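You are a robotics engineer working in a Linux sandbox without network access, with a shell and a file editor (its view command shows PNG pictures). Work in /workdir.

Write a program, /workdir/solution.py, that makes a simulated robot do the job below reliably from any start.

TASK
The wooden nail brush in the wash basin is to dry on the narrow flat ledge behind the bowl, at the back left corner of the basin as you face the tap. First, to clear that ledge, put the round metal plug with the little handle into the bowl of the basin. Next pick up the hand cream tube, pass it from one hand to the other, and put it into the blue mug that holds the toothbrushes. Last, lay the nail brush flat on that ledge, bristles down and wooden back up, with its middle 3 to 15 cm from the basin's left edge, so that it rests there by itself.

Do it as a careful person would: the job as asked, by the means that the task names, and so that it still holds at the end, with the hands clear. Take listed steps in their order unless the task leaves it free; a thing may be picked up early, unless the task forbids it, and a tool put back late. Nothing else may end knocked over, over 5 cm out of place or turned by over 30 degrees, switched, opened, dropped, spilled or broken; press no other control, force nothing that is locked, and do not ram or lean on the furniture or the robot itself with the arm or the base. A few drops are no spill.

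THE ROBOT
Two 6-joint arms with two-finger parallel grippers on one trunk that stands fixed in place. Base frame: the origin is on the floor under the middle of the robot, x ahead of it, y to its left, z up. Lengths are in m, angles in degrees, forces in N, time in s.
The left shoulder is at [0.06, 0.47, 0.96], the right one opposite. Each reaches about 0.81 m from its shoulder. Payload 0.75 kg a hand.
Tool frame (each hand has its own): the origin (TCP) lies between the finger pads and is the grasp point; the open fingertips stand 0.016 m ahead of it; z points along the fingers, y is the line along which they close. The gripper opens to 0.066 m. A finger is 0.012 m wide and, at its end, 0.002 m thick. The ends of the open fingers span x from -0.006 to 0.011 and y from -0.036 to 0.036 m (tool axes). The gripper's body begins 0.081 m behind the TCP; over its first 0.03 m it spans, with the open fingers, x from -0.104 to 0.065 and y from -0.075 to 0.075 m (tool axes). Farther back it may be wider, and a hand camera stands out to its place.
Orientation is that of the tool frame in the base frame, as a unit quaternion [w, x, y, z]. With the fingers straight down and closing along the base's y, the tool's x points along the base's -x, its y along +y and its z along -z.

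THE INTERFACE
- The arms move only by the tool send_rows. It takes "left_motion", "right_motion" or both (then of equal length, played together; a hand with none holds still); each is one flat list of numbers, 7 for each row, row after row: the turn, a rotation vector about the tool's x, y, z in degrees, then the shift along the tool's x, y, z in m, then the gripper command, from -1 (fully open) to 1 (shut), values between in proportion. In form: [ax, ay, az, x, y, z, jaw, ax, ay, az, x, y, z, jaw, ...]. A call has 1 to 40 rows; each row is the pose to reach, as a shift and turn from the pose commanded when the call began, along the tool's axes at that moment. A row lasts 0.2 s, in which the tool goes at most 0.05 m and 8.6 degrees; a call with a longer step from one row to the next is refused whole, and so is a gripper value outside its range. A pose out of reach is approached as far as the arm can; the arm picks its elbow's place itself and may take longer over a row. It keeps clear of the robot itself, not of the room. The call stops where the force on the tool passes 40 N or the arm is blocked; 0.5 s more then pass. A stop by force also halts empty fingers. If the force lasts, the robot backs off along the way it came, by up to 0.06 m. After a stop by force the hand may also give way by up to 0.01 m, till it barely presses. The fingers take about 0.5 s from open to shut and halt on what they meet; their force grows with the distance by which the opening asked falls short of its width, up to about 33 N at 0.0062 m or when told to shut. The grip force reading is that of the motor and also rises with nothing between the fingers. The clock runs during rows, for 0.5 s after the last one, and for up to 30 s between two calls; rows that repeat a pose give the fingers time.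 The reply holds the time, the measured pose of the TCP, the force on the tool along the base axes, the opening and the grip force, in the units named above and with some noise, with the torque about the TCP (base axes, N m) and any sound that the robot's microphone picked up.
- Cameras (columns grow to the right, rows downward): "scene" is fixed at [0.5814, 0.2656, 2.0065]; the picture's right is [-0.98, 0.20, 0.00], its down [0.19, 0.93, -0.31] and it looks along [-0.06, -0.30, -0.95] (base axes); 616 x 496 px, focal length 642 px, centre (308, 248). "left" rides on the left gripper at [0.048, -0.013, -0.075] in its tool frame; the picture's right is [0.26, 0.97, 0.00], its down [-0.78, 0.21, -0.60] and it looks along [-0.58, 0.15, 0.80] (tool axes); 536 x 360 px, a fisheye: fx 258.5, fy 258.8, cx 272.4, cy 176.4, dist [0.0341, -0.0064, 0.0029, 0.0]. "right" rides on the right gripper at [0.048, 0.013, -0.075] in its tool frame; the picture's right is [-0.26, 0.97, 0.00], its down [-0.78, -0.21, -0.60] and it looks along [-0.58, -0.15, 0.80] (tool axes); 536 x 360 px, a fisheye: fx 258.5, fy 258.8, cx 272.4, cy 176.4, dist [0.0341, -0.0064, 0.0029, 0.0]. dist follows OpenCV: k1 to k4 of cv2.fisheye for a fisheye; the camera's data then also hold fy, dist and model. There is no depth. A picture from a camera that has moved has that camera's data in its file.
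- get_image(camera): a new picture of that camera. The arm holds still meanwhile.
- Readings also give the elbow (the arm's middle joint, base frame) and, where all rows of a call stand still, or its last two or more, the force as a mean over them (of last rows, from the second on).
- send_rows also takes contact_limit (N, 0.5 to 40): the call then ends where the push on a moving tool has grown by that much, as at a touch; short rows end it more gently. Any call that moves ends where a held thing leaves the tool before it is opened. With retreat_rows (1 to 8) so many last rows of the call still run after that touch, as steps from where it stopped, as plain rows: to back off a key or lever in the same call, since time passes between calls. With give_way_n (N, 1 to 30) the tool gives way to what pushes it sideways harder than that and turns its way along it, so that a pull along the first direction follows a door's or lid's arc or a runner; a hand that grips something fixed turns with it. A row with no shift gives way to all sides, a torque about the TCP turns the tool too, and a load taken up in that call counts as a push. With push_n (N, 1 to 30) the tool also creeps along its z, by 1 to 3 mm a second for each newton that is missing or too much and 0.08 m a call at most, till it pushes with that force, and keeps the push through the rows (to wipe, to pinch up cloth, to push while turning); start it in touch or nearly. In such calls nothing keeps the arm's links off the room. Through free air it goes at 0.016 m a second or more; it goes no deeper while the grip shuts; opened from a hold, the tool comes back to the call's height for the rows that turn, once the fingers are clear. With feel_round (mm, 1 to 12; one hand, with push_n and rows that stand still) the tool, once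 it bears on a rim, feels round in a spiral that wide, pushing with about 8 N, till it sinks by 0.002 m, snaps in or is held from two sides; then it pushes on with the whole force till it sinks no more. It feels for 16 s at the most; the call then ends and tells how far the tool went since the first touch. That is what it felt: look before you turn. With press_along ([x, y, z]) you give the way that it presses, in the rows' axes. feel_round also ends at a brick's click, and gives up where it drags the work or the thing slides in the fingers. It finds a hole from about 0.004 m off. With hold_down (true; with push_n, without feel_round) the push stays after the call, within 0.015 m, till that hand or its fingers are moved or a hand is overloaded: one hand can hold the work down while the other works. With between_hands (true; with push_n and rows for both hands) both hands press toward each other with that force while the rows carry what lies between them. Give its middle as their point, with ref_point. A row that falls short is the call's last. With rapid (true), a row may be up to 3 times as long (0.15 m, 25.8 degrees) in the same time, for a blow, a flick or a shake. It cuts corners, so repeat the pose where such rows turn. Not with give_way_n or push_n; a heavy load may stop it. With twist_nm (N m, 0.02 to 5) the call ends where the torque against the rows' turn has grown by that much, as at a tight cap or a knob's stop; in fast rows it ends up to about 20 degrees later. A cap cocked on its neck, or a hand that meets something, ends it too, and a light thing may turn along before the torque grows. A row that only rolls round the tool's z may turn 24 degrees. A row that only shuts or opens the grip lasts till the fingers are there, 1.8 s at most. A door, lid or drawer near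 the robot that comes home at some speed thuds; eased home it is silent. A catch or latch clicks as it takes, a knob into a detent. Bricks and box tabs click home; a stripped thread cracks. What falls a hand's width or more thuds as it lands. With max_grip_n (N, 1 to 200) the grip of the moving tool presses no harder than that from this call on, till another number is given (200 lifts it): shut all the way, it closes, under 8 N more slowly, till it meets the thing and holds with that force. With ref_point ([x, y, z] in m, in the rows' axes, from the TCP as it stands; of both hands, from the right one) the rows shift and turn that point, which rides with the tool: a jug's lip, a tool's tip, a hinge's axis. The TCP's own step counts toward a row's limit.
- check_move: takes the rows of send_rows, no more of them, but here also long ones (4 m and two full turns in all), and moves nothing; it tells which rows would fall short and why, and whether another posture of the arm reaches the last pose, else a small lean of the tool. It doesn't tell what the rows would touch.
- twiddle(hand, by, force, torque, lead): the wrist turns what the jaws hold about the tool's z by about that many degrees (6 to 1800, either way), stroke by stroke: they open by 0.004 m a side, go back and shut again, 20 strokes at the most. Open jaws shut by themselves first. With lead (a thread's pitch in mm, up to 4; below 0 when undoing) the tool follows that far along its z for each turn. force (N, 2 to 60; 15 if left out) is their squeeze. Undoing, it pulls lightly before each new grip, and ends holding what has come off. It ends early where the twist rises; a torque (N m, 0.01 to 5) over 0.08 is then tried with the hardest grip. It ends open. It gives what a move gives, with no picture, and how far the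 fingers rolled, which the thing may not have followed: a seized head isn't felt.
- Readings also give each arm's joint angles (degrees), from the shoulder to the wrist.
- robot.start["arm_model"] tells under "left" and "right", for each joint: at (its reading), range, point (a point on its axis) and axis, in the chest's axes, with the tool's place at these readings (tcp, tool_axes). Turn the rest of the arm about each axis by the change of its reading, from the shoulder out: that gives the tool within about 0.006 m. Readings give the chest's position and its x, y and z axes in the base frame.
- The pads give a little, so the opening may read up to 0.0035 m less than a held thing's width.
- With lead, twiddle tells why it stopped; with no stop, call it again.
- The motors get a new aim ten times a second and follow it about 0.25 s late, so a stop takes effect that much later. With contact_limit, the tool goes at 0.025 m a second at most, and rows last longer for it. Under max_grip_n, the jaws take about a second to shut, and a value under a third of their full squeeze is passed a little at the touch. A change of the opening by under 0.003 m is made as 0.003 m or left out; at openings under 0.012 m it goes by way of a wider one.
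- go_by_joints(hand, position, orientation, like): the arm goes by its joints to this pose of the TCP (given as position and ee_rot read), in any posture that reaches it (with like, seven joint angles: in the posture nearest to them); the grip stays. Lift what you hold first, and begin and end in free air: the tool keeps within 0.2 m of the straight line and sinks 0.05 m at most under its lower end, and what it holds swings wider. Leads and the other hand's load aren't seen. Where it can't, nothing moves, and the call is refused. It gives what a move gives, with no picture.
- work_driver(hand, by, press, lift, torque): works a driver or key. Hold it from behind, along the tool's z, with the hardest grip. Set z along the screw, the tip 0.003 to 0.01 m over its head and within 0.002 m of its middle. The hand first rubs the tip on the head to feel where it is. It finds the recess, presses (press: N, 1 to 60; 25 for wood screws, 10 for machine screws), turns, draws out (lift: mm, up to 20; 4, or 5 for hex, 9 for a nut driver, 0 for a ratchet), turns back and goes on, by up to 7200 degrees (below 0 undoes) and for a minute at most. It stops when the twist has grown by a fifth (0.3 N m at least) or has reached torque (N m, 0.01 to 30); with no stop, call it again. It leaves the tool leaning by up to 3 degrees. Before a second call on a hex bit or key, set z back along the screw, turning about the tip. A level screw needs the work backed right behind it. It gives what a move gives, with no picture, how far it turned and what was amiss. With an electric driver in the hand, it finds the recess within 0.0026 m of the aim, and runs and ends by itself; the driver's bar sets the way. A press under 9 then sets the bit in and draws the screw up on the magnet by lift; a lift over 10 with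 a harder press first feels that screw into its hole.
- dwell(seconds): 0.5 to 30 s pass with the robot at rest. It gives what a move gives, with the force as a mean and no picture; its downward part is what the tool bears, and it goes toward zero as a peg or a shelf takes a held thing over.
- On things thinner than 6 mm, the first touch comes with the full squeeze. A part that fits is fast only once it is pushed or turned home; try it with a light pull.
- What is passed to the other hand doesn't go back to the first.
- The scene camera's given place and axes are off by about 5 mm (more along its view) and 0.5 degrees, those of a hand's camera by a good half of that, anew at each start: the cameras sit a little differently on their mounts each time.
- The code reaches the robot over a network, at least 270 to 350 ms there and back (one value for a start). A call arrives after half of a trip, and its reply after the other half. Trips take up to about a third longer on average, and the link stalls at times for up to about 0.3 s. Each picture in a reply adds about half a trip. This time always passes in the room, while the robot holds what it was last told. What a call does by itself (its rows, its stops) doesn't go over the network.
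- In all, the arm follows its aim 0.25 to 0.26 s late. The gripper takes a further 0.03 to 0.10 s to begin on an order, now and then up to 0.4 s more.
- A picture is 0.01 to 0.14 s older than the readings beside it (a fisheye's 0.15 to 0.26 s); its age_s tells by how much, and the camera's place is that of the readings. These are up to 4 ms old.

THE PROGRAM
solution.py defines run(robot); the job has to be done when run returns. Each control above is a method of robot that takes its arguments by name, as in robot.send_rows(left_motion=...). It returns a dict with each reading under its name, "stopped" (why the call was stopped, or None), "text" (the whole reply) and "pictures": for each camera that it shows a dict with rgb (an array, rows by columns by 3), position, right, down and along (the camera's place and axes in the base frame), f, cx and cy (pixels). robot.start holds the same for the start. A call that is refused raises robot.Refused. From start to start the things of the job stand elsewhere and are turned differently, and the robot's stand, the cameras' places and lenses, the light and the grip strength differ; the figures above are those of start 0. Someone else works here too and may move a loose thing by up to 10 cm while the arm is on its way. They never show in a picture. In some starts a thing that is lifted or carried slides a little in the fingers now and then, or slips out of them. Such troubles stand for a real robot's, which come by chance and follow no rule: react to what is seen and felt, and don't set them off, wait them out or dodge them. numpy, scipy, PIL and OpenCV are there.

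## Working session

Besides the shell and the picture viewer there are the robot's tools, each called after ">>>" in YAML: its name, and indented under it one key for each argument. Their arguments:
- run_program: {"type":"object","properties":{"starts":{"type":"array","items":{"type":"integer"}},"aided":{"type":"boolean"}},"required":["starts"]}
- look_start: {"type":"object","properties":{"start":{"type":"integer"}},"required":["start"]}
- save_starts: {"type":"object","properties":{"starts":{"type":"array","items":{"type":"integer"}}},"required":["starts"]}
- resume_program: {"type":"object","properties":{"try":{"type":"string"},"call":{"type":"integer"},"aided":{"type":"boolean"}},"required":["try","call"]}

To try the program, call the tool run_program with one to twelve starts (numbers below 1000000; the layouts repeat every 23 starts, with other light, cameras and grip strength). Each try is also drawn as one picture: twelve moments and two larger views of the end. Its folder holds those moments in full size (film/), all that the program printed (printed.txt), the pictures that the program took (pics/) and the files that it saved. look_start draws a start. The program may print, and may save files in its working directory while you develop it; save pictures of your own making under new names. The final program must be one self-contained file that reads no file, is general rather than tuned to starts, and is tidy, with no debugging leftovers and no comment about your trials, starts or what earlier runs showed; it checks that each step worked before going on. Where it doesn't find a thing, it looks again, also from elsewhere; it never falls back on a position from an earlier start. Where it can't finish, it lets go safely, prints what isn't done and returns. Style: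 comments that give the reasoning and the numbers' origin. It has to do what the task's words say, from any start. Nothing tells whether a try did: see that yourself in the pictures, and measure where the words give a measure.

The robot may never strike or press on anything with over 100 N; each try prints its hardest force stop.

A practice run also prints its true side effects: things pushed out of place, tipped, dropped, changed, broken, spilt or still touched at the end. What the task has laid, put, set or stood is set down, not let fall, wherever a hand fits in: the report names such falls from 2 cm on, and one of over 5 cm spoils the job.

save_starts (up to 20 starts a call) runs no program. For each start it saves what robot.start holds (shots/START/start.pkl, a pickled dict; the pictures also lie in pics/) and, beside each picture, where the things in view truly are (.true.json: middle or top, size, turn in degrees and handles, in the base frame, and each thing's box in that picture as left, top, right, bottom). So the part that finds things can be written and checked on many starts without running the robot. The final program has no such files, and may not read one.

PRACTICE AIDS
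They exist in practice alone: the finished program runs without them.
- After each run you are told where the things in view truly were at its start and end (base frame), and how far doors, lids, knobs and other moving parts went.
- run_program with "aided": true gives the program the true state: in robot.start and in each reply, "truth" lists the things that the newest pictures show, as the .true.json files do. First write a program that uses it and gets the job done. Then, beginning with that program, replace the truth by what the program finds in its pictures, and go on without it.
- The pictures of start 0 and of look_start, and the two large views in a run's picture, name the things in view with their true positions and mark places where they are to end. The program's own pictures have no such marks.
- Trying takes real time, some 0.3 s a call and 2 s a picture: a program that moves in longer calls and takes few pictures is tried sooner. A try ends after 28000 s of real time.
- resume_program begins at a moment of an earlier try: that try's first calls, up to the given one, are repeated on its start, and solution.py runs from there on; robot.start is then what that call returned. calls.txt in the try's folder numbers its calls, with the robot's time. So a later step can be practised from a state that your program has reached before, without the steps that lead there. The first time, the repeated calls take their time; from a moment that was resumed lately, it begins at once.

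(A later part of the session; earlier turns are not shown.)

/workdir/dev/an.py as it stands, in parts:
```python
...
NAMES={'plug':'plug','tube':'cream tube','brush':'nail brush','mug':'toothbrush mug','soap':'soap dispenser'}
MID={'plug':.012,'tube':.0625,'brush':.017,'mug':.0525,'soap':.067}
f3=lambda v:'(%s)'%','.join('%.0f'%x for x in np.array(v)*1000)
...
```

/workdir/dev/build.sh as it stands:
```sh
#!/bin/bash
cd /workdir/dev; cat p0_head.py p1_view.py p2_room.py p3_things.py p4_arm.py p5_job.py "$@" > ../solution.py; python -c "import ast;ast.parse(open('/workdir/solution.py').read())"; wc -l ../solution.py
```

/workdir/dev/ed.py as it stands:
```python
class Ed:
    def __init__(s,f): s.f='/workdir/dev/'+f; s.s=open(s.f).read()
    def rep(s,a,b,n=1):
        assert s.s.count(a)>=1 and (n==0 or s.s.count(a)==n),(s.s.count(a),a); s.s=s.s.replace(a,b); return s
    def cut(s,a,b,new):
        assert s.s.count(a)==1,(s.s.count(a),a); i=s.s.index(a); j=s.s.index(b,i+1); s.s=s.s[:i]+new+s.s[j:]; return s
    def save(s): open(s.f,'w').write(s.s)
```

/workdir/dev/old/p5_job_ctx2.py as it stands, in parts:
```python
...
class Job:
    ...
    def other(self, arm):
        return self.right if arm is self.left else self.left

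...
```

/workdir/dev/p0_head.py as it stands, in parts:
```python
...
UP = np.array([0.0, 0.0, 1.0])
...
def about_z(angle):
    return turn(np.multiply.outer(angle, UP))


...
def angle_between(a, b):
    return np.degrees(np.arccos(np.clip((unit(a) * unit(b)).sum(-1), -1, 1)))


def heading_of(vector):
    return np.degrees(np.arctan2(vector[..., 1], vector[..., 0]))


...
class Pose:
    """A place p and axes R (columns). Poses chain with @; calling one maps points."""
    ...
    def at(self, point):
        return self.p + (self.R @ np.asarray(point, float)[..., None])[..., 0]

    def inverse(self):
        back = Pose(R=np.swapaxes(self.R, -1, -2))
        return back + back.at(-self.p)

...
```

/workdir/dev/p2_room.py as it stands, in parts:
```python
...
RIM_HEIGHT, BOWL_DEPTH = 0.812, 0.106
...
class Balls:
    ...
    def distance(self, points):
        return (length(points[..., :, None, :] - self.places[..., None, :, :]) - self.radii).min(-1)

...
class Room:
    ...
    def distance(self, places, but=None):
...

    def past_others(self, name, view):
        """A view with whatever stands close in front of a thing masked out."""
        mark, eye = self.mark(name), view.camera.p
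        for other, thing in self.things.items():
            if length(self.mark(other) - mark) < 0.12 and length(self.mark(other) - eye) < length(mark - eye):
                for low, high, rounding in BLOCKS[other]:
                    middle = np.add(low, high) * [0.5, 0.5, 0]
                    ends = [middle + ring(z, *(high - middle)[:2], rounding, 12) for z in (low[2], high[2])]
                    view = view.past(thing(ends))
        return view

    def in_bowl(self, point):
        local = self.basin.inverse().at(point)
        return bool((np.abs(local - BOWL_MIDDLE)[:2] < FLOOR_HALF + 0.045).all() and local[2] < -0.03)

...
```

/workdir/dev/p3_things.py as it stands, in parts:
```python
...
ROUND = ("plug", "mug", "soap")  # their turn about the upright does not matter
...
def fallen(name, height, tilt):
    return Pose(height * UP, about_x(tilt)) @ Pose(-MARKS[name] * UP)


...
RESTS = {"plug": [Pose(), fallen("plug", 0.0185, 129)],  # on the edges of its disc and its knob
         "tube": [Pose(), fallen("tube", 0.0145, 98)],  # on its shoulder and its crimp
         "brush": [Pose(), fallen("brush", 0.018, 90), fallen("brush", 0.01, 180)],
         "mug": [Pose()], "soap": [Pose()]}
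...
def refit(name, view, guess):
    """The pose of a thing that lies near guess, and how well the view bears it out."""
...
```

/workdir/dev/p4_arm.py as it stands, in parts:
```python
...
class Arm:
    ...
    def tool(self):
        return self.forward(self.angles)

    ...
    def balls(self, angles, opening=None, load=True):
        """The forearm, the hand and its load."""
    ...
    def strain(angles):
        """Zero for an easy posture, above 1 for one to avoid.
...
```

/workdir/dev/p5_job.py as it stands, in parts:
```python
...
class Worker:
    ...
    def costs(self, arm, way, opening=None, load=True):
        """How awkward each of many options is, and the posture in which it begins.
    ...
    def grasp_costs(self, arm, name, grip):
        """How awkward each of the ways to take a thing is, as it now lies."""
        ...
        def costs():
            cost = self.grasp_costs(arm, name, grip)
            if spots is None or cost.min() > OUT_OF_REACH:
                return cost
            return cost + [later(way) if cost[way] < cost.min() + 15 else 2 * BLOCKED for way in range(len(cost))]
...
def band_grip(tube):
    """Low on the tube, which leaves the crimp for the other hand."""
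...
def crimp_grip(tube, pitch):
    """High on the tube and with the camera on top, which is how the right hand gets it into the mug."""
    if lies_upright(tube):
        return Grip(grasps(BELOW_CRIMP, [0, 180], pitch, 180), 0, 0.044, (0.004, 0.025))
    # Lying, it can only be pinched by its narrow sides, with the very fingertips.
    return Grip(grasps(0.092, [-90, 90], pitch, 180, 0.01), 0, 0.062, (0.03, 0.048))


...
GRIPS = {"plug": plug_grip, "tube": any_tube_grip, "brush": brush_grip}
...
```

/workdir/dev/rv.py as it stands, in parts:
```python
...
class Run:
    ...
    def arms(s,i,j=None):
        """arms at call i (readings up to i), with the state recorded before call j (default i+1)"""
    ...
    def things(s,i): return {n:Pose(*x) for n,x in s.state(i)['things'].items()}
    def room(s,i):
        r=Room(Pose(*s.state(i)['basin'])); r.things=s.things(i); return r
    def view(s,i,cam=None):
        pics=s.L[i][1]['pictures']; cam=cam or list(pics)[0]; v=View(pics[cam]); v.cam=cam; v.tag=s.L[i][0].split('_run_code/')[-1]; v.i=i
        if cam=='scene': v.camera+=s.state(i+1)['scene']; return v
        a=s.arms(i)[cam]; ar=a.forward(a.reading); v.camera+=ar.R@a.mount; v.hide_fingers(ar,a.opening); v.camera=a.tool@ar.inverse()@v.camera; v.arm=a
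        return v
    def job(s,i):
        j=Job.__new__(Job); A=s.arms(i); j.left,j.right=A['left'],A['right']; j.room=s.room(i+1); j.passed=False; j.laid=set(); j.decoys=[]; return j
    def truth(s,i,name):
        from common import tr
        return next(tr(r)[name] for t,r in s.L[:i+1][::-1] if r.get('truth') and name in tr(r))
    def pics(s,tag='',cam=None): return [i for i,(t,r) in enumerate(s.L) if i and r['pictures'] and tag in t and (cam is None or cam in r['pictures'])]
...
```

>>> run_program:
  starts: [3,6,20]
  aided: true

```text
start 3: the program ran to its end; ended at 417 s after 149 calls; force stops 0; side effects: none; picture: runs/019_start3/film.png
truly, at the start (base frame, m): plug middle [0.659, 0.231, 0.824], turned 13.0 degrees; wash basin top [0.467, -0.007, 0.706], turned -90.0 degrees; cream tube middle [0.656, 0.156, 0.874], turned 16.0 degrees; toothbrush mug middle [0.686, -0.222, 0.865], turned -90.0 degrees; nail brush middle [0.46, 0.08, 0.723], turned -90.0 degrees; basin ledge top [0.682, 0.203, 0.812], turned -90.0 degrees; basin tap middle [0.663, -0.007, 0.925], turned to -0.0 degrees (shut 0.0, open 28.0); sea breeze hand soap pump middle [0.682, 0.081, 0.974], slid to -0.0 (shut 0.0, open 0.012)
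truly, at the end (base frame, m): plug middle [0.535, -0.189, 0.721], turned -113.0 degrees; wash basin top [0.467, -0.007, 0.706], turned -90.0 degrees; cream tube middle [0.678, -0.214, 0.878], turned 151.0 degrees; toothbrush mug middle [0.684, -0.226, 0.865], turned -86.0 degrees; nail brush middle [0.677, 0.201, 0.829], turned -30.0 degrees; basin ledge top [0.682, 0.203, 0.812], turned -90.0 degrees; hand towel loop middle [0.703, 0.376, 1.033], turned -90.0 degrees; toothbrush middle [0.673, -0.247, 0.905], turned -78.0 degrees; toothbrush middle [0.695, -0.244, 0.904], turned -101.0 degrees; hand towel middle [0.695, 0.377, 0.754], its own corners [[0.699, 0.376, 1.007], [0.739, 0.318, 0.745], [0.677, 0.405, 0.55], [0.739, 0.385, 0.66]], 10% lying open
truly, parts that move: basin tap turns from 0 (shut) to 28 (open) degrees: -0 at the start, -0 to -0 on the way, -0 at the end; sea breeze hand soap pump slides from 0 (shut) to 12 (open) mm: -0 at the start, -0 to -0 on the way, -0 at the end; extractor fan switch turns from 0 (shut) to 7 (open) degrees: -0 at the start, -0 to -0 on the way, -0 at the end
DROP p [0.595 0.231 0.877]
Trouble in moving the plug: the plug slipped out of the left hand.
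Trouble in moving the plug: the left hand cannot get at the plug.
Trouble in moving the plug: the left hand cannot get at the plug.
Trouble in moving the plug: the left hand cannot get at the plug.
Trouble in moving the plug: the left hand cannot get at the plug.
Trouble in moving the plug: the left hand cannot get at the plug.
Trouble in moving the plug: the left hand cannot get at the plug.
Trouble in moving the plug: the left hand cannot get at the plug.
Trouble in moving the plug: the left hand cannot get at the plug.
Trouble in moving the plug: the left hand cannot get at the plug.
DROP l [0.598 0.156 0.891]
Trouble in moving the tube: the tube slipped out of the left hand.
DROP b [0.451 0.02  0.76 ]
Trouble in moving the tube: the brush slipped out of the left hand.
Trouble in moving the brush: the brush slipped out of the left hand.
Not done: the plug is not in the bowl.

start 6: the program ran to its end; ended at 1290 s after 458 calls; force stops 0; side effects: none; picture: runs/019_start6/film.png
truly, at the start (base frame, m): plug middle [0.647, 0.254, 0.824], turned 165.0 degrees; wash basin top [0.467, -0.007, 0.706], turned -90.0 degrees; cream tube middle [0.695, 0.175, 0.874], turned 94.0 degrees; toothbrush mug middle [0.686, -0.222, 0.865], turned -90.0 degrees; nail brush middle [0.46, 0.08, 0.723], turned -90.0 degrees; basin ledge top [0.682, 0.203, 0.812], turned -90.0 degrees; basin tap middle [0.663, -0.007, 0.925], turned to -0.0 degrees (shut 0.0, open 28.0)
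truly, at the end (base frame, m): plug middle [0.388, -0.003, 0.718], turned 119.0 degrees; wash basin top [0.467, -0.007, 0.706], turned -90.0 degrees; cream tube middle [0.483, -0.099, 0.718], turned -28.0 degrees; toothbrush mug middle [0.686, -0.222, 0.865], turned -90.0 degrees; nail brush middle [0.511, 0.05, 0.723], turned -77.0 degrees; basin ledge top [0.682, 0.203, 0.812], turned -90.0 degrees; hand towel loop middle [0.703, 0.376, 1.033], turned -90.0 degrees; toothbrush middle [0.68, -0.236, 0.899], turned -90.0 degrees; toothbrush middle [0.692, -0.236, 0.9], turned -90.0 degrees; hand towel middle [0.695, 0.376, 0.754], its own corners [[0.699, 0.376, 1.007], [0.739, 0.318, 0.745], [0.677, 0.405, 0.55], [0.739, 0.385, 0.66]], 10% lying open
truly, parts that move: basin tap turns from 0 (shut) to 28 (open) degrees: -0 at the start, -0 to -0 on the way, -0 at the end; sea breeze hand soap pump slides from 0 (shut) to 12 (open) mm: -0 at the start, -0 to -0 on the way, -0 at the end; basin light switch turns from 0 (shut) to 7 (open) degrees: 7 at the start, 7 to 7 on the way, 7 at the end; pendant light switch turns from 0 (shut) to 7 (open) degrees: 7 at the start, 7 to 7 on the way, 7 at the end; extractor fan switch turns from 0 (shut) to 7 (open) degrees: -0 at the start, -0 to -0 on the way, -0 at the end
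DROP p [0.499 0.112 0.839]
Trouble in moving the plug: the plug slipped out of the left hand.
DROP r [ 0.462 -0.039  0.896]
Trouble in moving the tube: the tube slipped out of the right hand.
Trouble in moving the tube: the tube slipped out of the right hand.
Trouble in moving the tube: the right hand cannot get at the tube.
Trouble in moving the tube: the right hand did not get round the tube.
Trouble in moving the tube: the right hand did not get round the tube.
Trouble in moving the tube: the tube had to be put aside first.
Trouble in moving the tube: the right hand cannot get at the tube.
Trouble in moving the tube: the right hand did not get round the tube.
Trouble in moving the tube: the tube had to be put aside first.
Trouble in moving the tube: the right hand cannot get at the tube.
DROP b [0.58  0.176 0.87 ]
Trouble in moving the brush: the brush slipped out of the left hand.
Trouble in moving the brush: the brush does not lie as it seemed to.
Trouble in moving the brush: the brush does not lie as it seemed to.
Trouble in moving the brush: the brush does not lie as it seemed to.
Trouble in moving the brush: the brush does not lie as it seemed to.
Trouble in moving the brush: the brush does not lie as it seemed to.
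Trouble in moving the brush: the brush does not lie as it seemed to.
Not done: the tube is not in the mug; the brush is not flat on the ledge.

start 20: the program ran to its end; ended at 967 s after 243 calls; force stops 0; side effects: none; picture: runs/019_start20/film.png
truly, at the start (base frame, m): plug middle [0.678, 0.309, 0.824], turned 142.0 degrees; wash basin top [0.467, 0.043, 0.706], turned -90.0 degrees; cream tube middle [0.708, 0.215, 0.874], turned 178.0 degrees; toothbrush mug middle [0.686, -0.172, 0.865], turned -90.0 degrees; nail brush middle [0.46, 0.13, 0.723], turned -90.0 degrees; basin ledge top [0.682, 0.253, 0.812], turned -90.0 degrees; sea breeze hand soap pump middle [0.682, 0.131, 0.974], slid to -0.0 (shut 0.0, open 0.012); hand towel loop middle [0.703, 0.426, 1.033], turned -90.0 degrees; basin tap middle [0.663, 0.043, 0.925], turned to -0.0 degrees (shut 0.0, open 28.0); soap dispenser middle [0.688, 0.131, 0.879], turned -90.0 degrees; extractor fan switch middle [0.729, 0.503, 1.14], turned to -0.0 degrees (shut 0.0, open 7.0)
truly, at the end (base frame, m): plug middle [0.419, 0.087, 0.721], turned -8.0 degrees; wash basin top [0.467, 0.043, 0.706], turned -90.0 degrees; cream tube middle [0.378, 0.044, 0.718], turned -177.0 degrees; toothbrush mug middle [0.686, -0.172, 0.865], turned -90.0 degrees; nail brush middle [0.679, 0.25, 0.829], turned -29.0 degrees; basin ledge top [0.682, 0.253, 0.812], turned -90.0 degrees; hand towel loop middle [0.703, 0.426, 1.033], turned -90.0 degrees; toothbrush middle [0.68, -0.186, 0.899], turned -90.0 degrees; toothbrush middle [0.692, -0.186, 0.9], turned -90.0 degrees; hand towel middle [0.695, 0.426, 0.754], its own corners [[0.699, 0.426, 1.007], [0.739, 0.368, 0.745],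 [0.677, 0.455, 0.55], [0.739, 0.435, 0.66]], 10% lying open; sea breeze hand soap pump middle [0.682, 0.131, 0.974], slid to -0.0 (shut 0.0, open 0.012)
truly, parts that move: sea breeze hand soap pump slides from 0 (shut) to 12 (open) mm: -0 at the start, -0 to -0 on the way, -0 at the end; basin tap turns from 0 (shut) to 28 (open) degrees: -0 at the start, -0 to -0 on the way, -0 at the end; extractor fan switch turns from 0 (shut) to 7 (open) degrees: -0 at the start, -0 to -0 on the way, -0 at the end; basin light switch turns from 0 (shut) to 7 (open) degrees: 7 at the start, 7 to 7 on the way, 7 at the end; pendant light switch turns from 0 (shut) to 7 (open) degrees: 7 at the start, 7 to 7 on the way, 7 at the end
DROP p [0.595 0.236 0.856]
Trouble in moving the plug: the plug slipped out of the left hand.
Trouble in moving the plug: the left hand cannot get at the plug.
DROP b [ 0.455 -0.004  0.767]
Trouble in moving the plug: the brush slipped out of the left hand.
DROP l [ 0.437 -0.02   0.915]
Trouble in moving the tube: the tube slipped out of the left hand.
Trouble in moving the tube: the left hand cannot get at the tube.
Trouble in moving the tube: the left hand cannot get at the tube.
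Trouble in moving the tube: the right hand did not get round the tube.
Trouble in moving the tube: the left hand cannot get at the tube.
Trouble in moving the tube: the left hand cannot get at the tube.
Trouble in moving the tube: the left hand cannot get at the tube.
Trouble in moving the tube: the left hand cannot get at the tube.
Trouble in moving the tube: the tube does not lie as it seemed to.
Trouble in moving the tube: the left hand cannot get at the tube.
Not done: the tube is not in the mug.
```

```bash
cd /workdir/dev; export OMP_NUM_THREADS=1 OPENBLAS_NUM_THREADS=1; cat > tl.py <<'EOF'
"""tl.py RUN name a b : estimate vs truth at each picture"""
from rv import *
from an import NAMES,MID,f3
R=Run(sys.argv[1]); n=sys.argv[2]; lastp=None
for i in range(int(sys.argv[3]),min(int(sys.argv[4]),len(R.L)-1)):
    tag,r=R.L[i]; tag='/'.join(x for x in tag.split('/') if x not in('carry','fetch','take','travel','travel_to','swing','close_in'))
    T=R.truth(i,NAMES[n]); tp=f3(T['centre'])+' y%.0f t%.0f'%(T['yaw'],T['tilt'])
    if not r['pictures']:
        if len(sys.argv)>5:
            h='left' if 'left_motion' in r['args'][1] or r['args'][1].get('hand')=='left' else 'right'; a=R.arms(i)[h]
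            print(i,'  ',h[0],f3(a.tool.p),'h%.0f p%.0f w%.0f'%(heading_of(a.tool.z),angle_between(a.tool.z,-UP),a.opening*1000),tag[-38:],tp if tp!=lastp else ''); lastp=tp
        continue
    th=R.things(i+1); e=th.get(n)
    print(i,list(r['pictures'])[0][0],tag[-44:],tp if tp!=lastp else '=', 'est' ,e and f3(e.at(MID[n]*UP)-T['centre'])+' t%.0f hz%.0f hx%.0f'%(angle_between(e.z,UP),heading_of(e.z),heading_of(e.x))); lastp=tp
EOF
python tl.py 019_start3 plug 10 45; python tl.py 019_start20 plug 12 75
```

```text
10 l move_plug/pick_up/watch (659,231,824) y13 t0 est (-3,1,1) t4 hz172 hx0
12 l move_plug/pick_up/watch = est (3,-1,-1) t3 hz-174 hx-0
14 l move_plug/pick_up/watch = est (-0,-0,-0) t1 hz161 hx0
17 l move_plug/pick_up/check_hold/check_hold (659,231,846) y14 t1 est None
21 s recover/overview (535,-189,721) y-113 t130 est None
22 s recover/seek/lookouts/overview = est (198,241,105) t131 hz-113 hx-22
23 s recover/overview = est (198,241,105) t131 hz-113 hx-22
24 s recover/overview = est (198,241,105) t131 hz-113 hx-22
25 s recover/overview = est (198,241,105) t131 hz-113 hx-22
26 s recover/overview = est (198,241,105) t131 hz-113 hx-22
27 s recover/overview = est (198,241,105) t131 hz-113 hx-22
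28 s recover/overview = est (198,241,105) t131 hz-113 hx-22
29 s recover/overview = est (198,241,105) t131 hz-113 hx-22
30 s recover/overview = est (198,241,105) t131 hz-113 hx-22
33 l move_tube/pick_up/watch = est (198,241,105) t131 hz-113 hx-22
35 l move_tube/pick_up/watch = est (198,241,105) t131 hz-113 hx-22
37 l move_tube/pick_up/watch = est (198,241,105) t131 hz-113 hx-22
39 l move_tube/pick_up/watch = est (198,241,105) t131 hz-113 hx-22
41 l move_tube/pick_up/watch = est (198,241,105) t131 hz-113 hx-22
12 l move_plug/pick_up/watch (678,309,824) y142 t0 est (-2,-1,-1) t4 hz-152 hx-0
15 l move_plug/pick_up/check_hold/check_hold (677,310,843) y142 t1 est None
19 s recover/overview (404,181,721) y-174 t130 est None
20 s recover/seek/lookouts/overview = est None
22 l recover/seek/lookouts = est None
24 l recover/seek/lookouts = est None
29 r recover/seek/lookouts = est (-10,-4,-1) t133 hz113 hx-155
35 l move_plug/pick_up/watch = est (-3,0,-6) t133 hz59 hx157
38 l move_plug/pick_up/watch = est (-1,-6,-11) t130 hz51 hx150
40 s recover/overview = est (3,2,-10) t130 hz43 hx146
42 l move_plug/make_way/pick_up/watch = est (3,2,-10) t130 hz43 hx146
44 l move_plug/make_way/pick_up/watch = est (3,2,-10) t130 hz43 hx146
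46 l move_plug/make_way/pick_up/watch = est (3,2,-10) t130 hz43 hx146
48 l move_plug/make_way/pick_up/watch = est (3,2,-10) t130 hz43 hx146
51 l _plug/make_way/pick_up/check_hold/check_hold = est (3,2,-10) t130 hz43 hx146
54 s recover/overview = est (4,2,-10) t132 hz42 hx145
57 l move_plug/pick_up/watch = est (1,-0,-6) t132 hz53 hx153
59 l move_plug/pick_up/watch = est (1,-1,-2) t130 hz53 hx150
61 l move_plug/pick_up/watch = est (0,-1,-3) t128 hz51 hx150
63 l move_plug/pick_up/watch = est (0,0,-2) t129 hz51 hx148
66 l move_plug/pick_up/check_hold/check_hold (401,183,743) y-174 t130 est None
68 l move_plug/set_down/check_hold/check_hold (433,75,761) y1 t130 est None
73 l move_plug/watch (431,77,721) y1 t130 est (0,-1,-2) t127 hz-124 hx-37
```

```bash
cd /workdir/dev; export OMP_NUM_THREADS=1 OPENBLAS_NUM_THREADS=1; python tl.py 019_start20 tube 88 200 | cut -c1-130; echo;  python tl.py 019_start20 brush 30 200 | grep -v " = "| cut -c1-130
```

```text
88 s recover/overview (378,44,718) y-179 t96 est None
89 s recover/seek/lookouts/overview = est (5,1,-2) t98 hz89 hx180
92 l move_tube/pick_up/watch = est (3,-1,1) t100 hz91 hx-176
95 l move_tube/pick_up/watch = est (3,-1,2) t99 hz90 hx-178
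97 l move_tube/pick_up/watch = est (3,-1,0) t97 hz88 hx-180
101 s recover/overview = est (6,1,-0) t98 hz89 hx-179
104 l move_tube/make_way/pick_up/watch = est (4,-0,-0) t100 hz91 hx-175
106 l move_tube/make_way/pick_up/watch = est (5,1,0) t99 hz91 hx-177
110 l move_tube/make_way/pick_up/watch (378,44,718) y-177 t96 est (4,0,1) t98 hz92 hx-176
112 l move_tube/make_way/pick_up/watch = est (2,0,-0) t95 hz91 hx-178
116 s recover/overview = est (6,1,-2) t97 hz90 hx-178
118 r move_tube/make_way/pick_up/watch = est (4,2,8) t94 hz92 hx-178
120 r move_tube/make_way/pick_up/watch = est (10,2,12) t91 hz88 hx178
122 r move_tube/make_way/pick_up/watch = est (7,5,8) t91 hz87 hx178
124 r move_tube/make_way/pick_up/watch = est (-0,2,-2) t99 hz94 hx-174
127 r move_tube/make_way/pick_up/watch = est (1,2,2) t96 hz93 hx-175
129 r move_tube/make_way/pick_up/watch = est (1,2,1) t100 hz95 hx-173
131 r move_tube/make_way/pick_up/watch = est (1,3,-0) t101 hz95 hx-174
133 r move_tube/make_way/pick_up/watch = est (5,3,4) t96 hz91 hx-178
136 r move_tube/make_way/pick_up/watch = est (4,1,9) t94 hz92 hx-178
139 r move_tube/make_way/pick_up/watch = est (6,1,10) t91 hz90 hx180
142 r move_tube/make_way/pick_up/watch = est (4,1,9) t93 hz90 hx-179
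145 r move_tube/make_way/pick_up/watch = est (6,0,10) t91 hz90 hx180
147 r move_tube/make_way/pick_up/watch = est (1,3,1) t99 hz95 hx-173
150 r move_tube/make_way/pick_up/watch = est (3,2,8) t95 hz92 hx-177
154 s recover/overview = est (5,-0,5) t98 hz91 hx-178
156 l move_tube/make_way/pick_up/watch = est (4,4,1) t96 hz90 hx-179
158 s recover/overview = est (5,1,-1) t98 hz91 hx-177
161 l move_tube/make_way/pick_up/watch = est (3,-0,-0) t100 hz93 hx-174
165 l move_tube/make_way/pick_up/watch = est (5,6,4) t94 hz89 hx-180
169 l move_tube/make_way/pick_up/watch = est (2,-0,-1) t98 hz91 hx-176
172 s recover/overview = est (5,1,-1) t98 hz90 hx-177
174 l move_tube/make_way/pick_up/watch = est (4,3,3) t93 hz89 hx-180
176 l move_tube/make_way/pick_up/watch = est (3,8,6) t93 hz91 hx-178
178 l move_tube/make_way/pick_up/watch = est (1,8,4) t94 hz92 hx-176
180 l move_tube/make_way/pick_up/watch = est (2,13,8) t91 hz92 hx-178
182 l move_tube/make_way/pick_up/watch = est (2,15,11) t89 hz91 hx-179
185 l move_tube/make_way/pick_up/watch = est (10,10,9) t92 hz86 hx177
187 l move_tube/make_way/pick_up/watch = est (-0,1,-2) t97 hz92 hx-176
190 s recover/overview = est (5,1,-3) t97 hz90 hx-177
193 l move_tube/make_way/pick_up/watch = est (4,-0,0) t101 hz94 hx-173
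195 l move_tube/make_way/pick_up/watch = est (4,0,1) t99 hz93 hx-174
197 l move_tube/make_way/pick_up/watch = est (3,-0,1) t98 hz93 hx-175
199 l move_tube/make_way/pick_up/watch = est (0,-0,-2) t96 hz92 hx-176

35 l move_plug/pick_up/watch (444,102,723) y-78 t0 est (4,2,-4) t1 hz-158 hx102
51 l _plug/make_way/pick_up/check_hold/check_hold (442,105,742) y-78 t1 est None
54 s recover/overview (465,2,723) y-67 t0 est None
110 l move_tube/make_way/pick_up/watch (471,-10,723) y-63 t0 est None
112 l move_tube/make_way/pick_up/watch (474,-16,728) y-60 t35 est None
116 s recover/overview (495,1,723) y-65 t0 est None
```

```bash
cd /workdir/dev; export OMP_NUM_THREADS=1 OPENBLAS_NUM_THREADS=1; cat > t46.py <<'EOF'
from rv import *
from an import f3
R=Run(sys.argv[1]); name=sys.argv[2]
for i in map(int,sys.argv[3:]):
    J=R.job(i); J.arms=J.left,J.right; t=J.room.things[name]; s=f'{i} {f3(t.p)} '+' '.join(f'{n}{f3(x.p)}' for n,x in J.room.things.items() if n in GRIPS and n!=name)
    print(s)
    gs={'any':GRIPS[name](t)}
    if name=='tube': gs.update(band=band_grip(t),crimp=crimp_grip(t,72))
    for gn,g in gs.items():
        for a in J.arms:
            if gn=='band' and a is J.right or gn=='crimp' and a is J.left: continue
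            c=J.grasp_costs(a,name,g); k=np.argmin(c); tool=t@g.tools[k]; q=J.costs(a,[tool[None]],g.opening)[1][0]; B=a.balls(q,g.opening); gap=J.room.distance(B.places)-B.radii; gap2=J.room.distance(B.places,but=name)-B.radii
            print('   ',gn,a.name,'c%.0f'%c[k],'strain%.1f'%a.strain(q),'z',np.round(tool.z,2),'h%.0f'%(1000*g.tools[k].p[2]),{int(b):(round(gap[b]*1000),round(gap2[b]*1000)) for b in np.where(gap<.003)[0]})
EOF
python t46.py 019_start20 tube 89 92 95 97 101 104 112
```

```text
89 (383,-17,724) plug(436,84,726)
    any left c55 strain1.9 z [-0.43 -0.44 -0.79] h18 {0: (-6, -6), 1: (-2, -2), 2: (3, 3), 4: (3, 3), 6: (-5, -5), 7: (-1, -1)}
    any right c56 strain1.0 z [-0.38  0.4  -0.83] h5 {0: (-5, -5), 1: (-1, -1), 6: (-5, -5), 7: (-3, -3), 8: (2, 2), 10: (2, 2)}
    band left c67 strain2.6 z [-0.45 -0.28 -0.85] h42 {0: (-6, -6), 1: (-2, -2), 6: (-7, -7), 7: (-3, -3)}
    crimp right c1097 strain95.9 z [ 0.05 -0.43 -0.9 ] h92 {0: (-1, 5), 1: (-7, 7), 2: (-8, 14), 3: (1, 18), 6: (-14, -14), 7: (-14, -14), 8: (-12, -12), 9: (-11, -11), 10: (-9, -9), 11: (-9, -9), 12: (-7, -7), 13: (-4, -4), 17: (-6, -6), 18: (-15, -15), 19: (0, 0), 22: (-5, -5), 23: (-25, -25), 24: (-4, -4), 31: (-21, -21), 32: (-6, -6), 33: (-2, -2)}
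92 (383,-18,730) plug(436,84,726)
    any left c21 strain3.7 z [-0.49 -0.49 -0.72] h18 {0: (-1, -1), 1: (3, 3), 6: (-1, -1), 7: (2, 2)}
    any right c18 strain1.0 z [-0.43  0.51 -0.75] h4 {0: (-1, -1), 1: (2, 2), 6: (-1, -1), 7: (3, 3)}
    band left c62 strain1.0 z [-0.3  -0.17 -0.94] h40 {0: (-7, -7), 1: (-5, -5), 2: (-1, -1), 3: (2, 2), 4: (-4, -4), 6: (1, 1)}
    crimp right c1099 strain98.0 z [ 0.22 -0.46 -0.86] h92 {0: (-12, 14), 1: (-15, 15), 2: (-5, 19), 6: (-22, -22), 7: (-21, -21), 8: (-16, -16), 9: (-13, -13), 10: (-8, -8), 11: (-5, -5), 12: (-17, -17), 13: (-10, -10), 14: (-4, -4), 17: (-16, -16), 18: (-16, -16), 19: (-11, -11), 22: (-15, -15), 23: (-17, -17), 24: (-15, -15), 31: (-32, -32), 32: (-16, -16), 33: (-5, -5)}
95 (381,-19,730) plug(436,84,726)
    any left c25 strain2.9 z [-0.48 -0.46 -0.75] h18 {0: (-3, -3), 1: (0, 0), 6: (0, 0)}
    any right c24 strain0.7 z [-0.39  0.53 -0.75] h4 {0: (0, 0), 6: (-3, -3), 7: (0, 0)}
    band left c79 strain0.9 z [-0.27 -0.15 -0.95] h40 {0: (-9, -9), 1: (-6, -6), 2: (-3, -3), 3: (-1, -1), 4: (-7, -7), 6: (2, 2)}
    crimp right c1099 strain97.8 z [ 0.24 -0.45 -0.86] h92 {0: (-14, 17), 1: (-13, 18), 2: (-3, 22), 6: (-25, -25), 7: (-24, -24), 8: (-19, -19), 9: (-15, -15), 10: (-10, -10), 11: (-6, -6), 12: (-18, -18), 13: (-10, -10), 14: (-4, -4), 17: (-16, -16), 18: (-16, -16), 19: (-11, -11), 22: (-14, -14), 23: (-18, -18), 24: (-14, -14), 31: (-29, -29), 32: (-14, -14), 33: (-5, -5)}
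97 (380,-19,726) plug(436,84,726)
    any left c57 strain1.6 z [-0.45 -0.57 -0.68] h19 {0: (-6, -6), 1: (-3, -3), 2: (3, 3), 4: (3, 3), 6: (-4, -4), 7: (-1, -1)}
    any right c53 strain1.1 z [-0.42  0.42 -0.8 ] h5 {0: (-5, -5), 1: (0, 0), 6: (-6, -6), 7: (-2, -2), 8: (3, 3)}
    band left c106 strain1.2 z [-0.27 -0.11 -0.96] h40 {0: (-10, -10), 1: (-8, -8), 2: (-4, -4), 3: (-2, -2), 4: (-9, -9), 6: (-1, -1)}
    crimp right c1098 strain97.1 z [ 0.23 -0.42 -0.88] h92 {0: (-17, 17), 1: (-11, 19), 2: (0, 24), 6: (-27, -27), 7: (-26, -26), 8: (-21, -21), 9: (-18, -18), 10: (-13, -13), 11: (-9, -9), 12: (-15, -15), 13: (-12, -12), 14: (-4, -4), 17: (-13, -13), 18: (-19, -19), 19: (-8, -8), 22: (-10, -10), 23: (-22, -22), 24: (-10, -10), 31: (-25, -25), 32: (-9, -9), 33: (-4, -4)}
101 (382,-17,726) plug(436,84,726)
    any left c41 strain3.1 z [-0.46 -0.44 -0.77] h18 {0: (-4, -4), 1: (-1, -1), 6: (-4, -4), 7: (0, 0)}
    any right c40 strain1.1 z [-0.41  0.41 -0.82] h5 {0: (-4, -4), 1: (0, 0), 6: (-4, -4), 7: (-1, -1)}
    band left c86 strain1.0 z [-0.24 -0.12 -0.96] h40 {0: (-8, -8), 1: (-7, -7), 2: (-3, -3), 3: (-1, -1), 4: (-8, -8), 6: (0, 0)}
    crimp right c1099 strain98.2 z [ 0.26 -0.43 -0.86] h92 {0: (-15, 17), 1: (-11, 21), 2: (0, 25), 6: (-29, -29), 7: (-28, -28), 8: (-23, -23), 9: (-19, -19), 10: (-14, -14), 11: (-9, -9), 12: (-16, -16), 13: (-13, -13), 14: (-6, -6), 17: (-13, -13), 18: (-19, -19), 19: (-9, -9), 22: (-10, -10), 23: (-21, -21), 24: (-11, -11), 31: (-26, -26), 32: (-11, -11), 33: (-6, -6)}
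104 (383,-18,729) plug(436,84,726)
    any left c24 strain1.4 z [-0.43 -0.5  -0.75] h18 {0: (-3, -3), 1: (0, 0), 6: (-1, -1)}
    any right c24 strain0.7 z [-0.37  0.5  -0.78] h4 {0: (-1, -1), 6: (-3, -3), 7: (0, 0)}
    band left c92 strain1.0 z [-0.22 -0.1  -0.97] h39 {0: (-9, -9), 1: (-7, -7), 2: (-4, -4), 3: (-2, -2), 4: (-9, -9), 6: (1, 1)}
    crimp right c1101 strain100.1 z [ 0.29 -0.46 -0.84] h92 {0: (-15, 17), 1: (-13, 18), 2: (-2, 21), 6: (-27, -27), 7: (-25, -25), 8: (-20, -20), 9: (-16, -16), 10: (-10, -10), 11: (-5, -5), 12: (-21, -21), 13: (-11, -11), 14: (-8, -8), 17: (-19, -19), 18: (-13, -13), 19: (-16, -16), 22: (-17, -17), 23: (-15, -15), 24: (-19, -19), 31: (-35, -35), 32: (-20, -20), 33: (-10, -10)}
112 (381,-18,723) plug(436,84,726)
    any left c75 strain2.6 z [-0.44 -0.42 -0.79] h18 {0: (-7, -7), 1: (-4, -4), 2: (2, 2), 4: (3, 3), 6: (-6, -6), 7: (-2, -2)}
    any right c74 strain1.2 z [-0.42  0.43 -0.8 ] h5 {0: (-6, -6), 1: (-2, -2), 6: (-7, -7), 7: (-4, -4), 8: (1, 1), 10: (2, 2)}
    band left c142 strain1.1 z [-0.24 -0.09 -0.97] h40 {0: (-12, -12), 1: (-10, -10), 2: (-7, -7), 3: (-5, -5), 4: (-12, -12), 6: (-2, -2)}
    crimp right c1098 strain96.9 z [ 0.27 -0.38 -0.88] h92 {0: (-13, 17), 1: (-7, 21), 6: (-30, -30), 7: (-28, -28), 8: (-23, -23), 9: (-19, -19), 10: (-13, -13), 11: (-9, -9), 12: (-16, -16), 13: (-13, -13), 14: (-5, -5), 17: (-14, -14), 18: (-17, -17), 19: (-10, -10), 22: (-13, -13), 23: (-19, -19), 24: (-12, -12), 31: (-27, -27), 32: (-12, -12), 33: (-4, -4)}
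```

```bash
cd /workdir/dev; export OMP_NUM_THREADS=1 OPENBLAS_NUM_THREADS=1; python tl.py 019_start6 tube 68 135 v | cut -c1-130; python an.py 019_start6 | cut -c1-2500
```

```text
68    r (464,-40,894) h88 p63 w0 move_tube/stow_tube (524,-146,718) y18 t96
69    r (330,-291,1060) h85 p60 w0 recover/draw_clear/park 
70    l (428,335,975) h-5 p23 w66 recover/draw_clear/park 
71    l (360,420,1030) h-40 p35 w66 recover/draw_clear/park 
72 s recover/overview = est None
73 s recover/seek/lookouts/overview = est (-10,-4,-1) t96 hz-75 hx15
74    r (516,-136,840) h119 p6 w66 move_tube/make_way/pick_up 
75 r move_tube/make_way/pick_up/watch = est (-1,3,1) t97 hz-75 hx17
76    r (507,-107,783) h68 p9 w56 move_tube/make_way/pick_up/move 
77 r move_tube/make_way/pick_up/watch = est (-2,3,1) t98 hz-75 hx17
78    r (510,-102,759) h89 p8 w56 move_tube/make_way/pick_up/move 
79 r move_tube/make_way/pick_up/watch = est (-2,3,1) t99 hz-74 hx18
80    r (511,-100,736) h98 p9 w56 move_tube/make_way/pick_up/move 
81 r move_tube/make_way/pick_up/watch = est (-2,2,0) t99 hz-74 hx18
82    r (512,-98,737) h99 p10 w28 move_tube/make_way/pick_up/grip (525,-145,718) y16 t96
83    r (509,-101,756) h103 p9 w28 move_tube/make_way/pick_up/move (522,-148,737) y16 t96
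84    r (470,-70,761) h22 p13 w0 move_tube/make_way/set_down (494,-122,718) y11 t96
85    r (365,-274,1023) h91 p48 w0 recover/draw_clear/park 
86    r (331,-292,1065) h85 p61 w0 recover/draw_clear/park 
87 s recover/overview = est None
88 s recover/seek/lookouts/overview = est (-9,-3,0) t95 hz-83 hx8
89    r (479,-222,891) h101 p31 w66 move_tube/pick_up 
90    r (502,-194,828) h105 p23 w66 move_tube/pick_up 
91 r move_tube/pick_up/watch = est (2,0,-1) t94 hz-82 hx8
92    r (507,-170,772) h111 p22 w62 move_tube/pick_up/move 
93 r move_tube/pick_up/watch = est (-1,4,-5) t98 hz-83 hx8
94    r (393,-273,1014) h92 p50 w62 recover/draw_clear/park 
95    r (331,-293,1060) h86 p60 w62 recover/draw_clear/park 
96 s recover/overview = est (-9,-4,-3) t95 hz-83 hx8
97    r (466,-179,885) h89 p40 w66 move_tube/make_way/pick_up 
98    r (478,-141,821) h89 p35 w66 move_tube/make_way/pick_up 
99 r move_tube/make_way/pick_up/watch = est (1,-1,0) t94 hz-82 hx8
100    r (478,-150,830) h90 p35 w66 move_tube/make_way/pick_up/move 
101    r (497,-177,811) h92 p44 w66 move_tube/make_way/pick_up 
102 r move_tube/make_way/pick_up/watch = est (0,-1,-3) t98 hz-83 hx9
103    r (497,-177,811) h92 p44 w66 move_tube/make_way/pick_up/move 
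104    r (488,-145,814) h92 p38 w66 move_tube/make_way/pick_up 
105 r move_tube/make_way/pick_up/watch = est (1,-4,2) t94 hz-82 hx9
106    r (487,-159,830) h92 p38 w66 move_tube/make_way/pick_up/move 
107    r (491,-181,812) h89 p45 w66 move_tube/make_way/pick_up 
108 r move_tube/make_way/pick_up/watch = est (1,-4,-2) t97 hz-83 hx8
109    r (491,-182,811) h89 p45 w66 move_tube/make_way/pick_up/move 
110    r (484,-146,817) h88 p38 w66 move_tube/make_way/pick_up 
111 r move_tube/make_way/pick_up/watch = est (1,-5,3) t93 hz-82 hx8
112    r (483,-160,833) h88 p38 w66 move_tube/make_way/pick_up/move 
113    r (488,-182,812) h87 p44 w66 move_tube/make_way/pick_up 
114 r move_tube/make_way/pick_up/watch = est (1,-3,-1) t96 hz-83 hx8
115    r (487,-183,812) h87 p44 w66 move_tube/make_way/pick_up/move 
116    r (512,-164,819) h105 p36 w66 move_tube/make_way/pick_up 
117 r move_tube/make_way/pick_up/watch = est (1,-0,-1) t96 hz-82 hx9
118    r (497,-105,771) h107 p36 w56 move_tube/make_way/pick_up/move 
119 r move_tube/make_way/pick_up/watch = est (0,-3,1) t94 hz-82 hx9
120    r (495,-91,752) h111 p36 w56 move_tube/make_way/pick_up/move 
121 r move_tube/make_way/pick_up/watch = est (0,-2,-2) t100 hz-81 hx11
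122    r (488,-76,734) h122 p32 w56 move_tube/make_way/pick_up/move 
123 r move_tube/make_way/pick_up/watch = est (-1,-4,0) t96 hz-81 hx11
124    r (525,-134,838) h122 p32 w56 move_tube/make_way/pick_up/move 
125    r (482,-188,807) h85 p48 w66 move_tube/make_way/pick_up 
126 r move_tube/make_way/pick_up/watch = est (1,-7,-0) t95 hz-83 hx9
127    r (485,-144,764) h82 p47 w56 move_tube/make_way/pick_up/move 
128 r move_tube/make_way/pick_up/watch = est (0,-12,2) t94 hz-83 hx9
129    r (472,-172,795) h84 p48 w56 move_tube/make_way/pick_up/move 
130    r (504,-159,827) h95 p34 w66 move_tube/make_way/pick_up 
131 r move_tube/make_way/pick_up/watch = est (3,-7,6) t93 hz-82 hx9
132    r (503,-166,830) h96 p34 w66 move_tube/make_way/pick_up/move 
133    r (480,-184,810) h82 p45 w66 move_tube/make_way/pick_up 
134 r move_tube/make_way/pick_up/watch = est (1,-10,3) t94 hz-84 hx7
019_start6 11:grasp plug err(3,-5,2) 12:l+p16 15:plug LOST at(501,128,718) tilt0 move_plug/carry/set_down/travel/swing 27:l+p16 30:plug SLID(-5,-2,-0) carry 35:plug LOST at(400,-11,718) tilt0 move_plug/carry/set_down/move 35-36:plug MOVED(-8,3,0) tilt0 let_go/grip 36-37:plug MOVED(-4,5,0) tilt0 set_down/move 46:grasp tube err(3,-4,3) 47:l+t29 51:tube SLID(-2,-5,-1) pass_tube 52:tube SLID(9,-9,-0) pass_tube 63:r+t12 67:held tube err(-2,3,-7) 68:tube LOST at(524,-146,718) tilt96 move_tube/stow_tube/travel/swing 82:r+t28 84:STOP make_way/set_down/travel/swing stopped in row 15 (right hand): the held thing left the tool; the comm 84:tube LOST at(494,-122,718) tilt96 ube/fetch/make_way/set_down/travel/swing 190:r+t29 195:tube LOST at(457,-91,720) tilt97 move_tube/fetch/make_way/set_down/move 195-196:tube MOVED(-3,-1,-2) tilt96 let_go/grip 266:grasp tube err(-3,4,-3) 267:r+t30 269:tube SLID(-3,-2,4) fetch 272:tube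 LOST at(483,-100,718) tilt97 move_tube/fetch/make_way/set_down/move 293:l+b35 296:brush LOST at(465,2,723) tilt180 move_brush/carry/set_down/travel/swing 309:l+b36 312:brush SLID(-15,5,-8) tip_brush 316:brush LOST at(673,201,855) tilt44 move_brush/tip_brush/carry/set_down/move 316-317:brush MOVED(-12,-27,-26) tilt77 let_go/grip 335:grasp brush err(4,-4,1) 336:l+b33 339:brush SLID(-6,-10,-2) tip_brush 342:brush LOST at(485,51,742) tilt137 move_brush/tip_brush/carry/set_down/move 342-343:brush MOVED(26,7,-19) tilt77 let_go/grip 358:l+b33 361:brush SLID(-6,-11,-7) tip_brush 362:brush SLID(3,-5,-1) tip_brush 365:brush LOST at(486,48,744) tilt136 move_brush/tip_brush/carry/set_down/move 365-366:brush MOVED(25,2,-21) tilt77 let_go/grip
```

```bash
cd /workdir/dev; export OMP_NUM_THREADS=1 OPENBLAS_NUM_THREADS=1; python tl.py 019_start6 brush 296 420 | cut -c1-130; python an.py 017_start4 015_start15 016_start15 | tr ' ' '\n' | grep -A2 -E "^[0-9-]+:brush" | tr '\n' ' ' | cut -c1-1200
```

```text
298 s recover/overview (465,2,723) y-82 t180 est None
299 s recover/seek/lookouts/overview = est (-6,-4,0) t178 hz-127 hx-83
302 l move_brush/tip_brush/pick_up/watch = est (1,5,2) t173 hz-150 hx-82
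304 l move_brush/tip_brush/pick_up/watch = est (3,2,1) t175 hz-162 hx-81
306 l move_brush/tip_brush/pick_up/watch = est (4,2,2) t177 hz-149 hx-81
308 l move_brush/tip_brush/pick_up/watch = est (3,3,1) t178 hz111 hx-83
311 l rush/tip_brush/pick_up/check_hold/check_hold (462,4,742) y-82 t180 est None
314 l ush/tip_brush/set_down/check_hold/check_hold (674,201,892) y8 t46 est None
321 s move_brush/tip_brush/seek/lookouts/overview (661,174,829) y5 t77 est (-3,0,2) t96 hz-86 hx4
324 l move_brush/tip_brush/pick_up/watch = est (-1,-2,3) t87 hz-86 hx4
326 l move_brush/tip_brush/pick_up/watch = est (0,-3,3) t82 hz-86 hx4
328 l move_brush/tip_brush/pick_up/watch = est (2,-3,2) t79 hz-87 hx3
330 l move_brush/tip_brush/pick_up/watch = est (3,-4,0) t77 hz-87 hx3
333 l move_brush/tip_brush/pick_up/watch = est (4,-4,1) t77 hz-87 hx3
335 l move_brush/tip_brush/pick_up/watch = est (4,-4,1) t77 hz-86 hx4
338 l rush/tip_brush/pick_up/check_hold/check_hold (659,173,851) y4 t78 est None
340 l ush/tip_brush/set_down/check_hold/check_hold (487,48,779) y-70 t136 est None
347 s move_brush/tip_brush/seek/lookouts/overview (511,58,723) y-69 t77 est (-2,-2,2) t98 hz-159 hx-69
349 l move_brush/tip_brush/pick_up/watch = est (0,4,4) t91 hz-159 hx-69
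351 l move_brush/tip_brush/pick_up/watch = est (0,3,4) t83 hz-159 hx-70
353 l move_brush/tip_brush/pick_up/watch = est (0,3,6) t80 hz-159 hx-70
355 l move_brush/tip_brush/pick_up/watch = est (3,0,3) t79 hz-159 hx-70
357 l move_brush/tip_brush/pick_up/watch = est (3,-1,3) t77 hz-160 hx-70
360 l rush/tip_brush/pick_up/check_hold/check_hold (507,57,745) y-69 t78 est None
363 l ush/tip_brush/set_down/check_hold/check_hold (489,46,782) y-80 t136 est None
370 s move_brush/tip_brush/seek/lookouts/overview (511,50,723) y-77 t77 est (-19,-5,1) t91 hz12 hx102
372 l move_brush/tip_brush/pick_up/watch = est (-17,3,3) t82 hz17 hx108
374 l move_brush/tip_brush/pick_up/watch = est (-21,10,12) t79 hz17 hx109
377 l move_brush/tip_brush/pick_up/watch = est (-26,8,16) t71 hz17 hx112
379 l move_brush/tip_brush/pick_up/watch = est (-34,11,19) t58 hz17 hx120
383 s recover/overview = est (-19,-5,1) t91 hz12 hx102
385 l move_brush/tip_brush/pick_up/watch = est (-18,4,5) t84 hz16 hx106
387 l move_brush/tip_brush/pick_up/watch = est (-21,8,15) t79 hz17 hx110
390 l move_brush/tip_brush/pick_up/watch = est (-25,0,18) t71 hz15 hx112
392 l move_brush/tip_brush/pick_up/watch = est (-30,1,28) t66 hz13 hx117
395 l move_brush/tip_brush/pick_up/watch = est (-41,1,32) t61 hz14 hx124
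397 l move_brush/tip_brush/pick_up/watch = est (-44,-2,32) t51 hz12 hx135
401 s recover/overview = est (-19,-5,1) t91 hz12 hx102
403 l move_brush/tip_brush/pick_up/watch = est (-17,4,4) t83 hz16 hx106
405 l move_brush/tip_brush/pick_up/watch = est (-19,10,13) t75 hz17 hx110
408 l move_brush/tip_brush/pick_up/watch = est (-22,1,17) t71 hz14 hx110
410 l move_brush/tip_brush/pick_up/watch = est (-27,3,26) t68 hz14 hx116
412 l move_brush/tip_brush/pick_up/watch = est (-28,4,23) t59 hz13 hx119
416 s recover/overview = est (-19,-5,1) t91 hz12 hx102
418 l move_brush/tip_brush/pick_up/watch = est (-17,4,6) t82 hz16 hx107
90:brush LOST at(549,40,724) -- 111:brush LOST at(428,-7,737) -- 111-112:brush MOVED(3,2,-7) tilt143 -- 112-113:brush MOVED(9,11,-7) tilt180 -- 159:brush fell(50,-17,-25) tilt154 -- 159-160:brush MOVED(19,-36,-98) tilt77 -- 84:brush LOST at(494,13,723) -- 77:brush SLID(1,-5,1) set_down 80:brush LOST at(657,156,830) 
```

```bash
cd /workdir/dev; export OMP_NUM_THREADS=1 OPENBLAS_NUM_THREADS=1; cat > /tmp/e.py <<'EOF'
import sys; sys.path.insert(0,'/workdir/dev')
from ed import Ed
e=Ed('p3_things.py')
e.rep('''"brush": [Pose(), fallen("brush", 0.018, 90), fallen("brush", 0.01, 180)],''','''"brush": [Pose(), fallen("brush", 0.0185, 77), fallen("brush", 0.01, 180)],  # on its side, or its back''')
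e.save()
e=Ed('p2_room.py')
e.rep('''    def past_others(self, name, view):''','''    def settled(self, name):
        """A thing as it must be resting. In the pictures, its height and its tilt trade against each other."""
        thing, mark = self.things[name], self.mark(name)
        spins = about_z(np.arange(0, 360, 5 if name in ROUND else 180))
        rest = max((rest @ Pose(R=spin) for rest in RESTS[name] for spin in spins), key=lambda rest: rest.R[2] @ thing.R[2])
        beneath = [*mark[:2], RIM_HEIGHT - BOWL_DEPTH * self.in_bowl(mark)]
        return Pose(beneath, about_z(heading_of((thing.R @ rest.R.T)[:, 0]))) @ rest

    def past_others(self, name, view):''')
e.save()
EOF
python /tmp/e.py; cat > t47.py <<'EOF'
from rv import *
from an import f3,NAMES,MID
R=Run(sys.argv[1]); n=sys.argv[2]; room=None
for i in R.pics():
    if not int(sys.argv[3])<=i<=int(sys.argv[4]): continue
    if n not in R.things(i+1): room=None; continue
    if room is None: room=R.room(i+1)
    v=R.view(i); T=R.truth(i,NAMES[n]); s=room.settled(n); m=Pose(room.mark(n)); out=[]
    for g in (s,m@Pose(R=about_z(180))@m.inverse()@s):
        out.append(refit(n,room.past_others(n,v),g))
    room.things[n]=max(out,key=lambda o:o[1])[0]
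    print(i,v.cam[0],T['tilt'],' | '.join(f"{f3(t.at(MID[n]*UP)-T['centre'])} t{angle_between(t.z,UP):.0f} {sh:.2f}" for t,sh in out))
EOF
python t47.py 019_start6 brush 298 398
```

```text
299 s 180 (-6,-4,0) t178 0.71 | (-6,-4,0) t178 0.71
302 l 180 (1,5,2) t174 0.82 | (1,5,2) t174 0.82
304 l 180 (3,2,1) t177 0.82 | (3,2,1) t177 0.82
306 l 180 (3,2,2) t178 0.85 | (3,2,2) t178 0.85
308 l 180 (2,3,0) t177 0.87 | (2,3,0) t177 0.87
321 s 77 (-3,-1,2) t88 0.77 | (-2,-17,3) t100 0.66
324 l 77 (1,-3,1) t80 0.82 | (-0,-15,3) t88 0.82
326 l 77 (0,-15,5) t89 0.83 | (2,-3,1) t80 0.84
328 l 77 (3,-3,1) t79 0.88 | (3,-15,3) t92 0.83
330 l 77 (4,-5,-1) t76 0.88 | (6,-14,1) t94 0.86
333 l 77 (5,-4,0) t76 0.92 | (5,-15,2) t94 0.88
335 l 77 (5,-4,1) t77 0.92 | (5,-15,3) t93 0.89
347 s 77 (-4,-2,0) t78 0.70 | (-17,-7,1) t87 0.65
349 l 77 (0,1,-0) t79 0.83 | (-11,-3,-1) t81 0.81
351 l 77 (1,-1,0) t78 0.84 | (-10,-3,4) t88 0.83
353 l 77 (2,-1,-1) t78 0.88 | (-9,-4,2) t89 0.86
355 l 77 (3,-2,1) t77 0.89 | (-6,-6,2) t87 0.86
357 l 77 (4,-2,2) t76 0.91 | (-7,-5,4) t91 0.86
370 s 77 (-18,-4,1) t85 0.66 | (-5,-2,0) t79 0.68
372 l 77 (0,4,-1) t78 0.89 | (-12,3,0) t58 0.87
374 l 77 (-0,4,1) t76 0.89 | (-19,8,9) t74 0.88
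377 l 77 (-2,5,-0) t78 0.87 | (-19,3,2) t70 0.83
379 l 77 (-3,6,3) t81 0.87 | (-24,3,6) t65 0.86
383 s 77 (-5,-1,0) t79 0.68 | (-18,-4,1) t85 0.66
385 l 77 (-1,3,-1) t78 0.87 | (-13,2,-0) t62 0.86
387 l 77 (0,2,2) t78 0.89 | (-17,5,10) t72 0.92
390 l 77 (-18,-1,2) t71 0.82 | (-0,2,-0) t77 0.88
392 l 77 (1,1,1) t77 0.90 | (-18,-2,4) t69 0.85
395 l 77 (-0,3,-0) t78 0.88 | (-18,0,-2) t61 0.76
397 l 77 (-1,2,3) t82 0.89 | (-19,-2,1) t57 0.79
```

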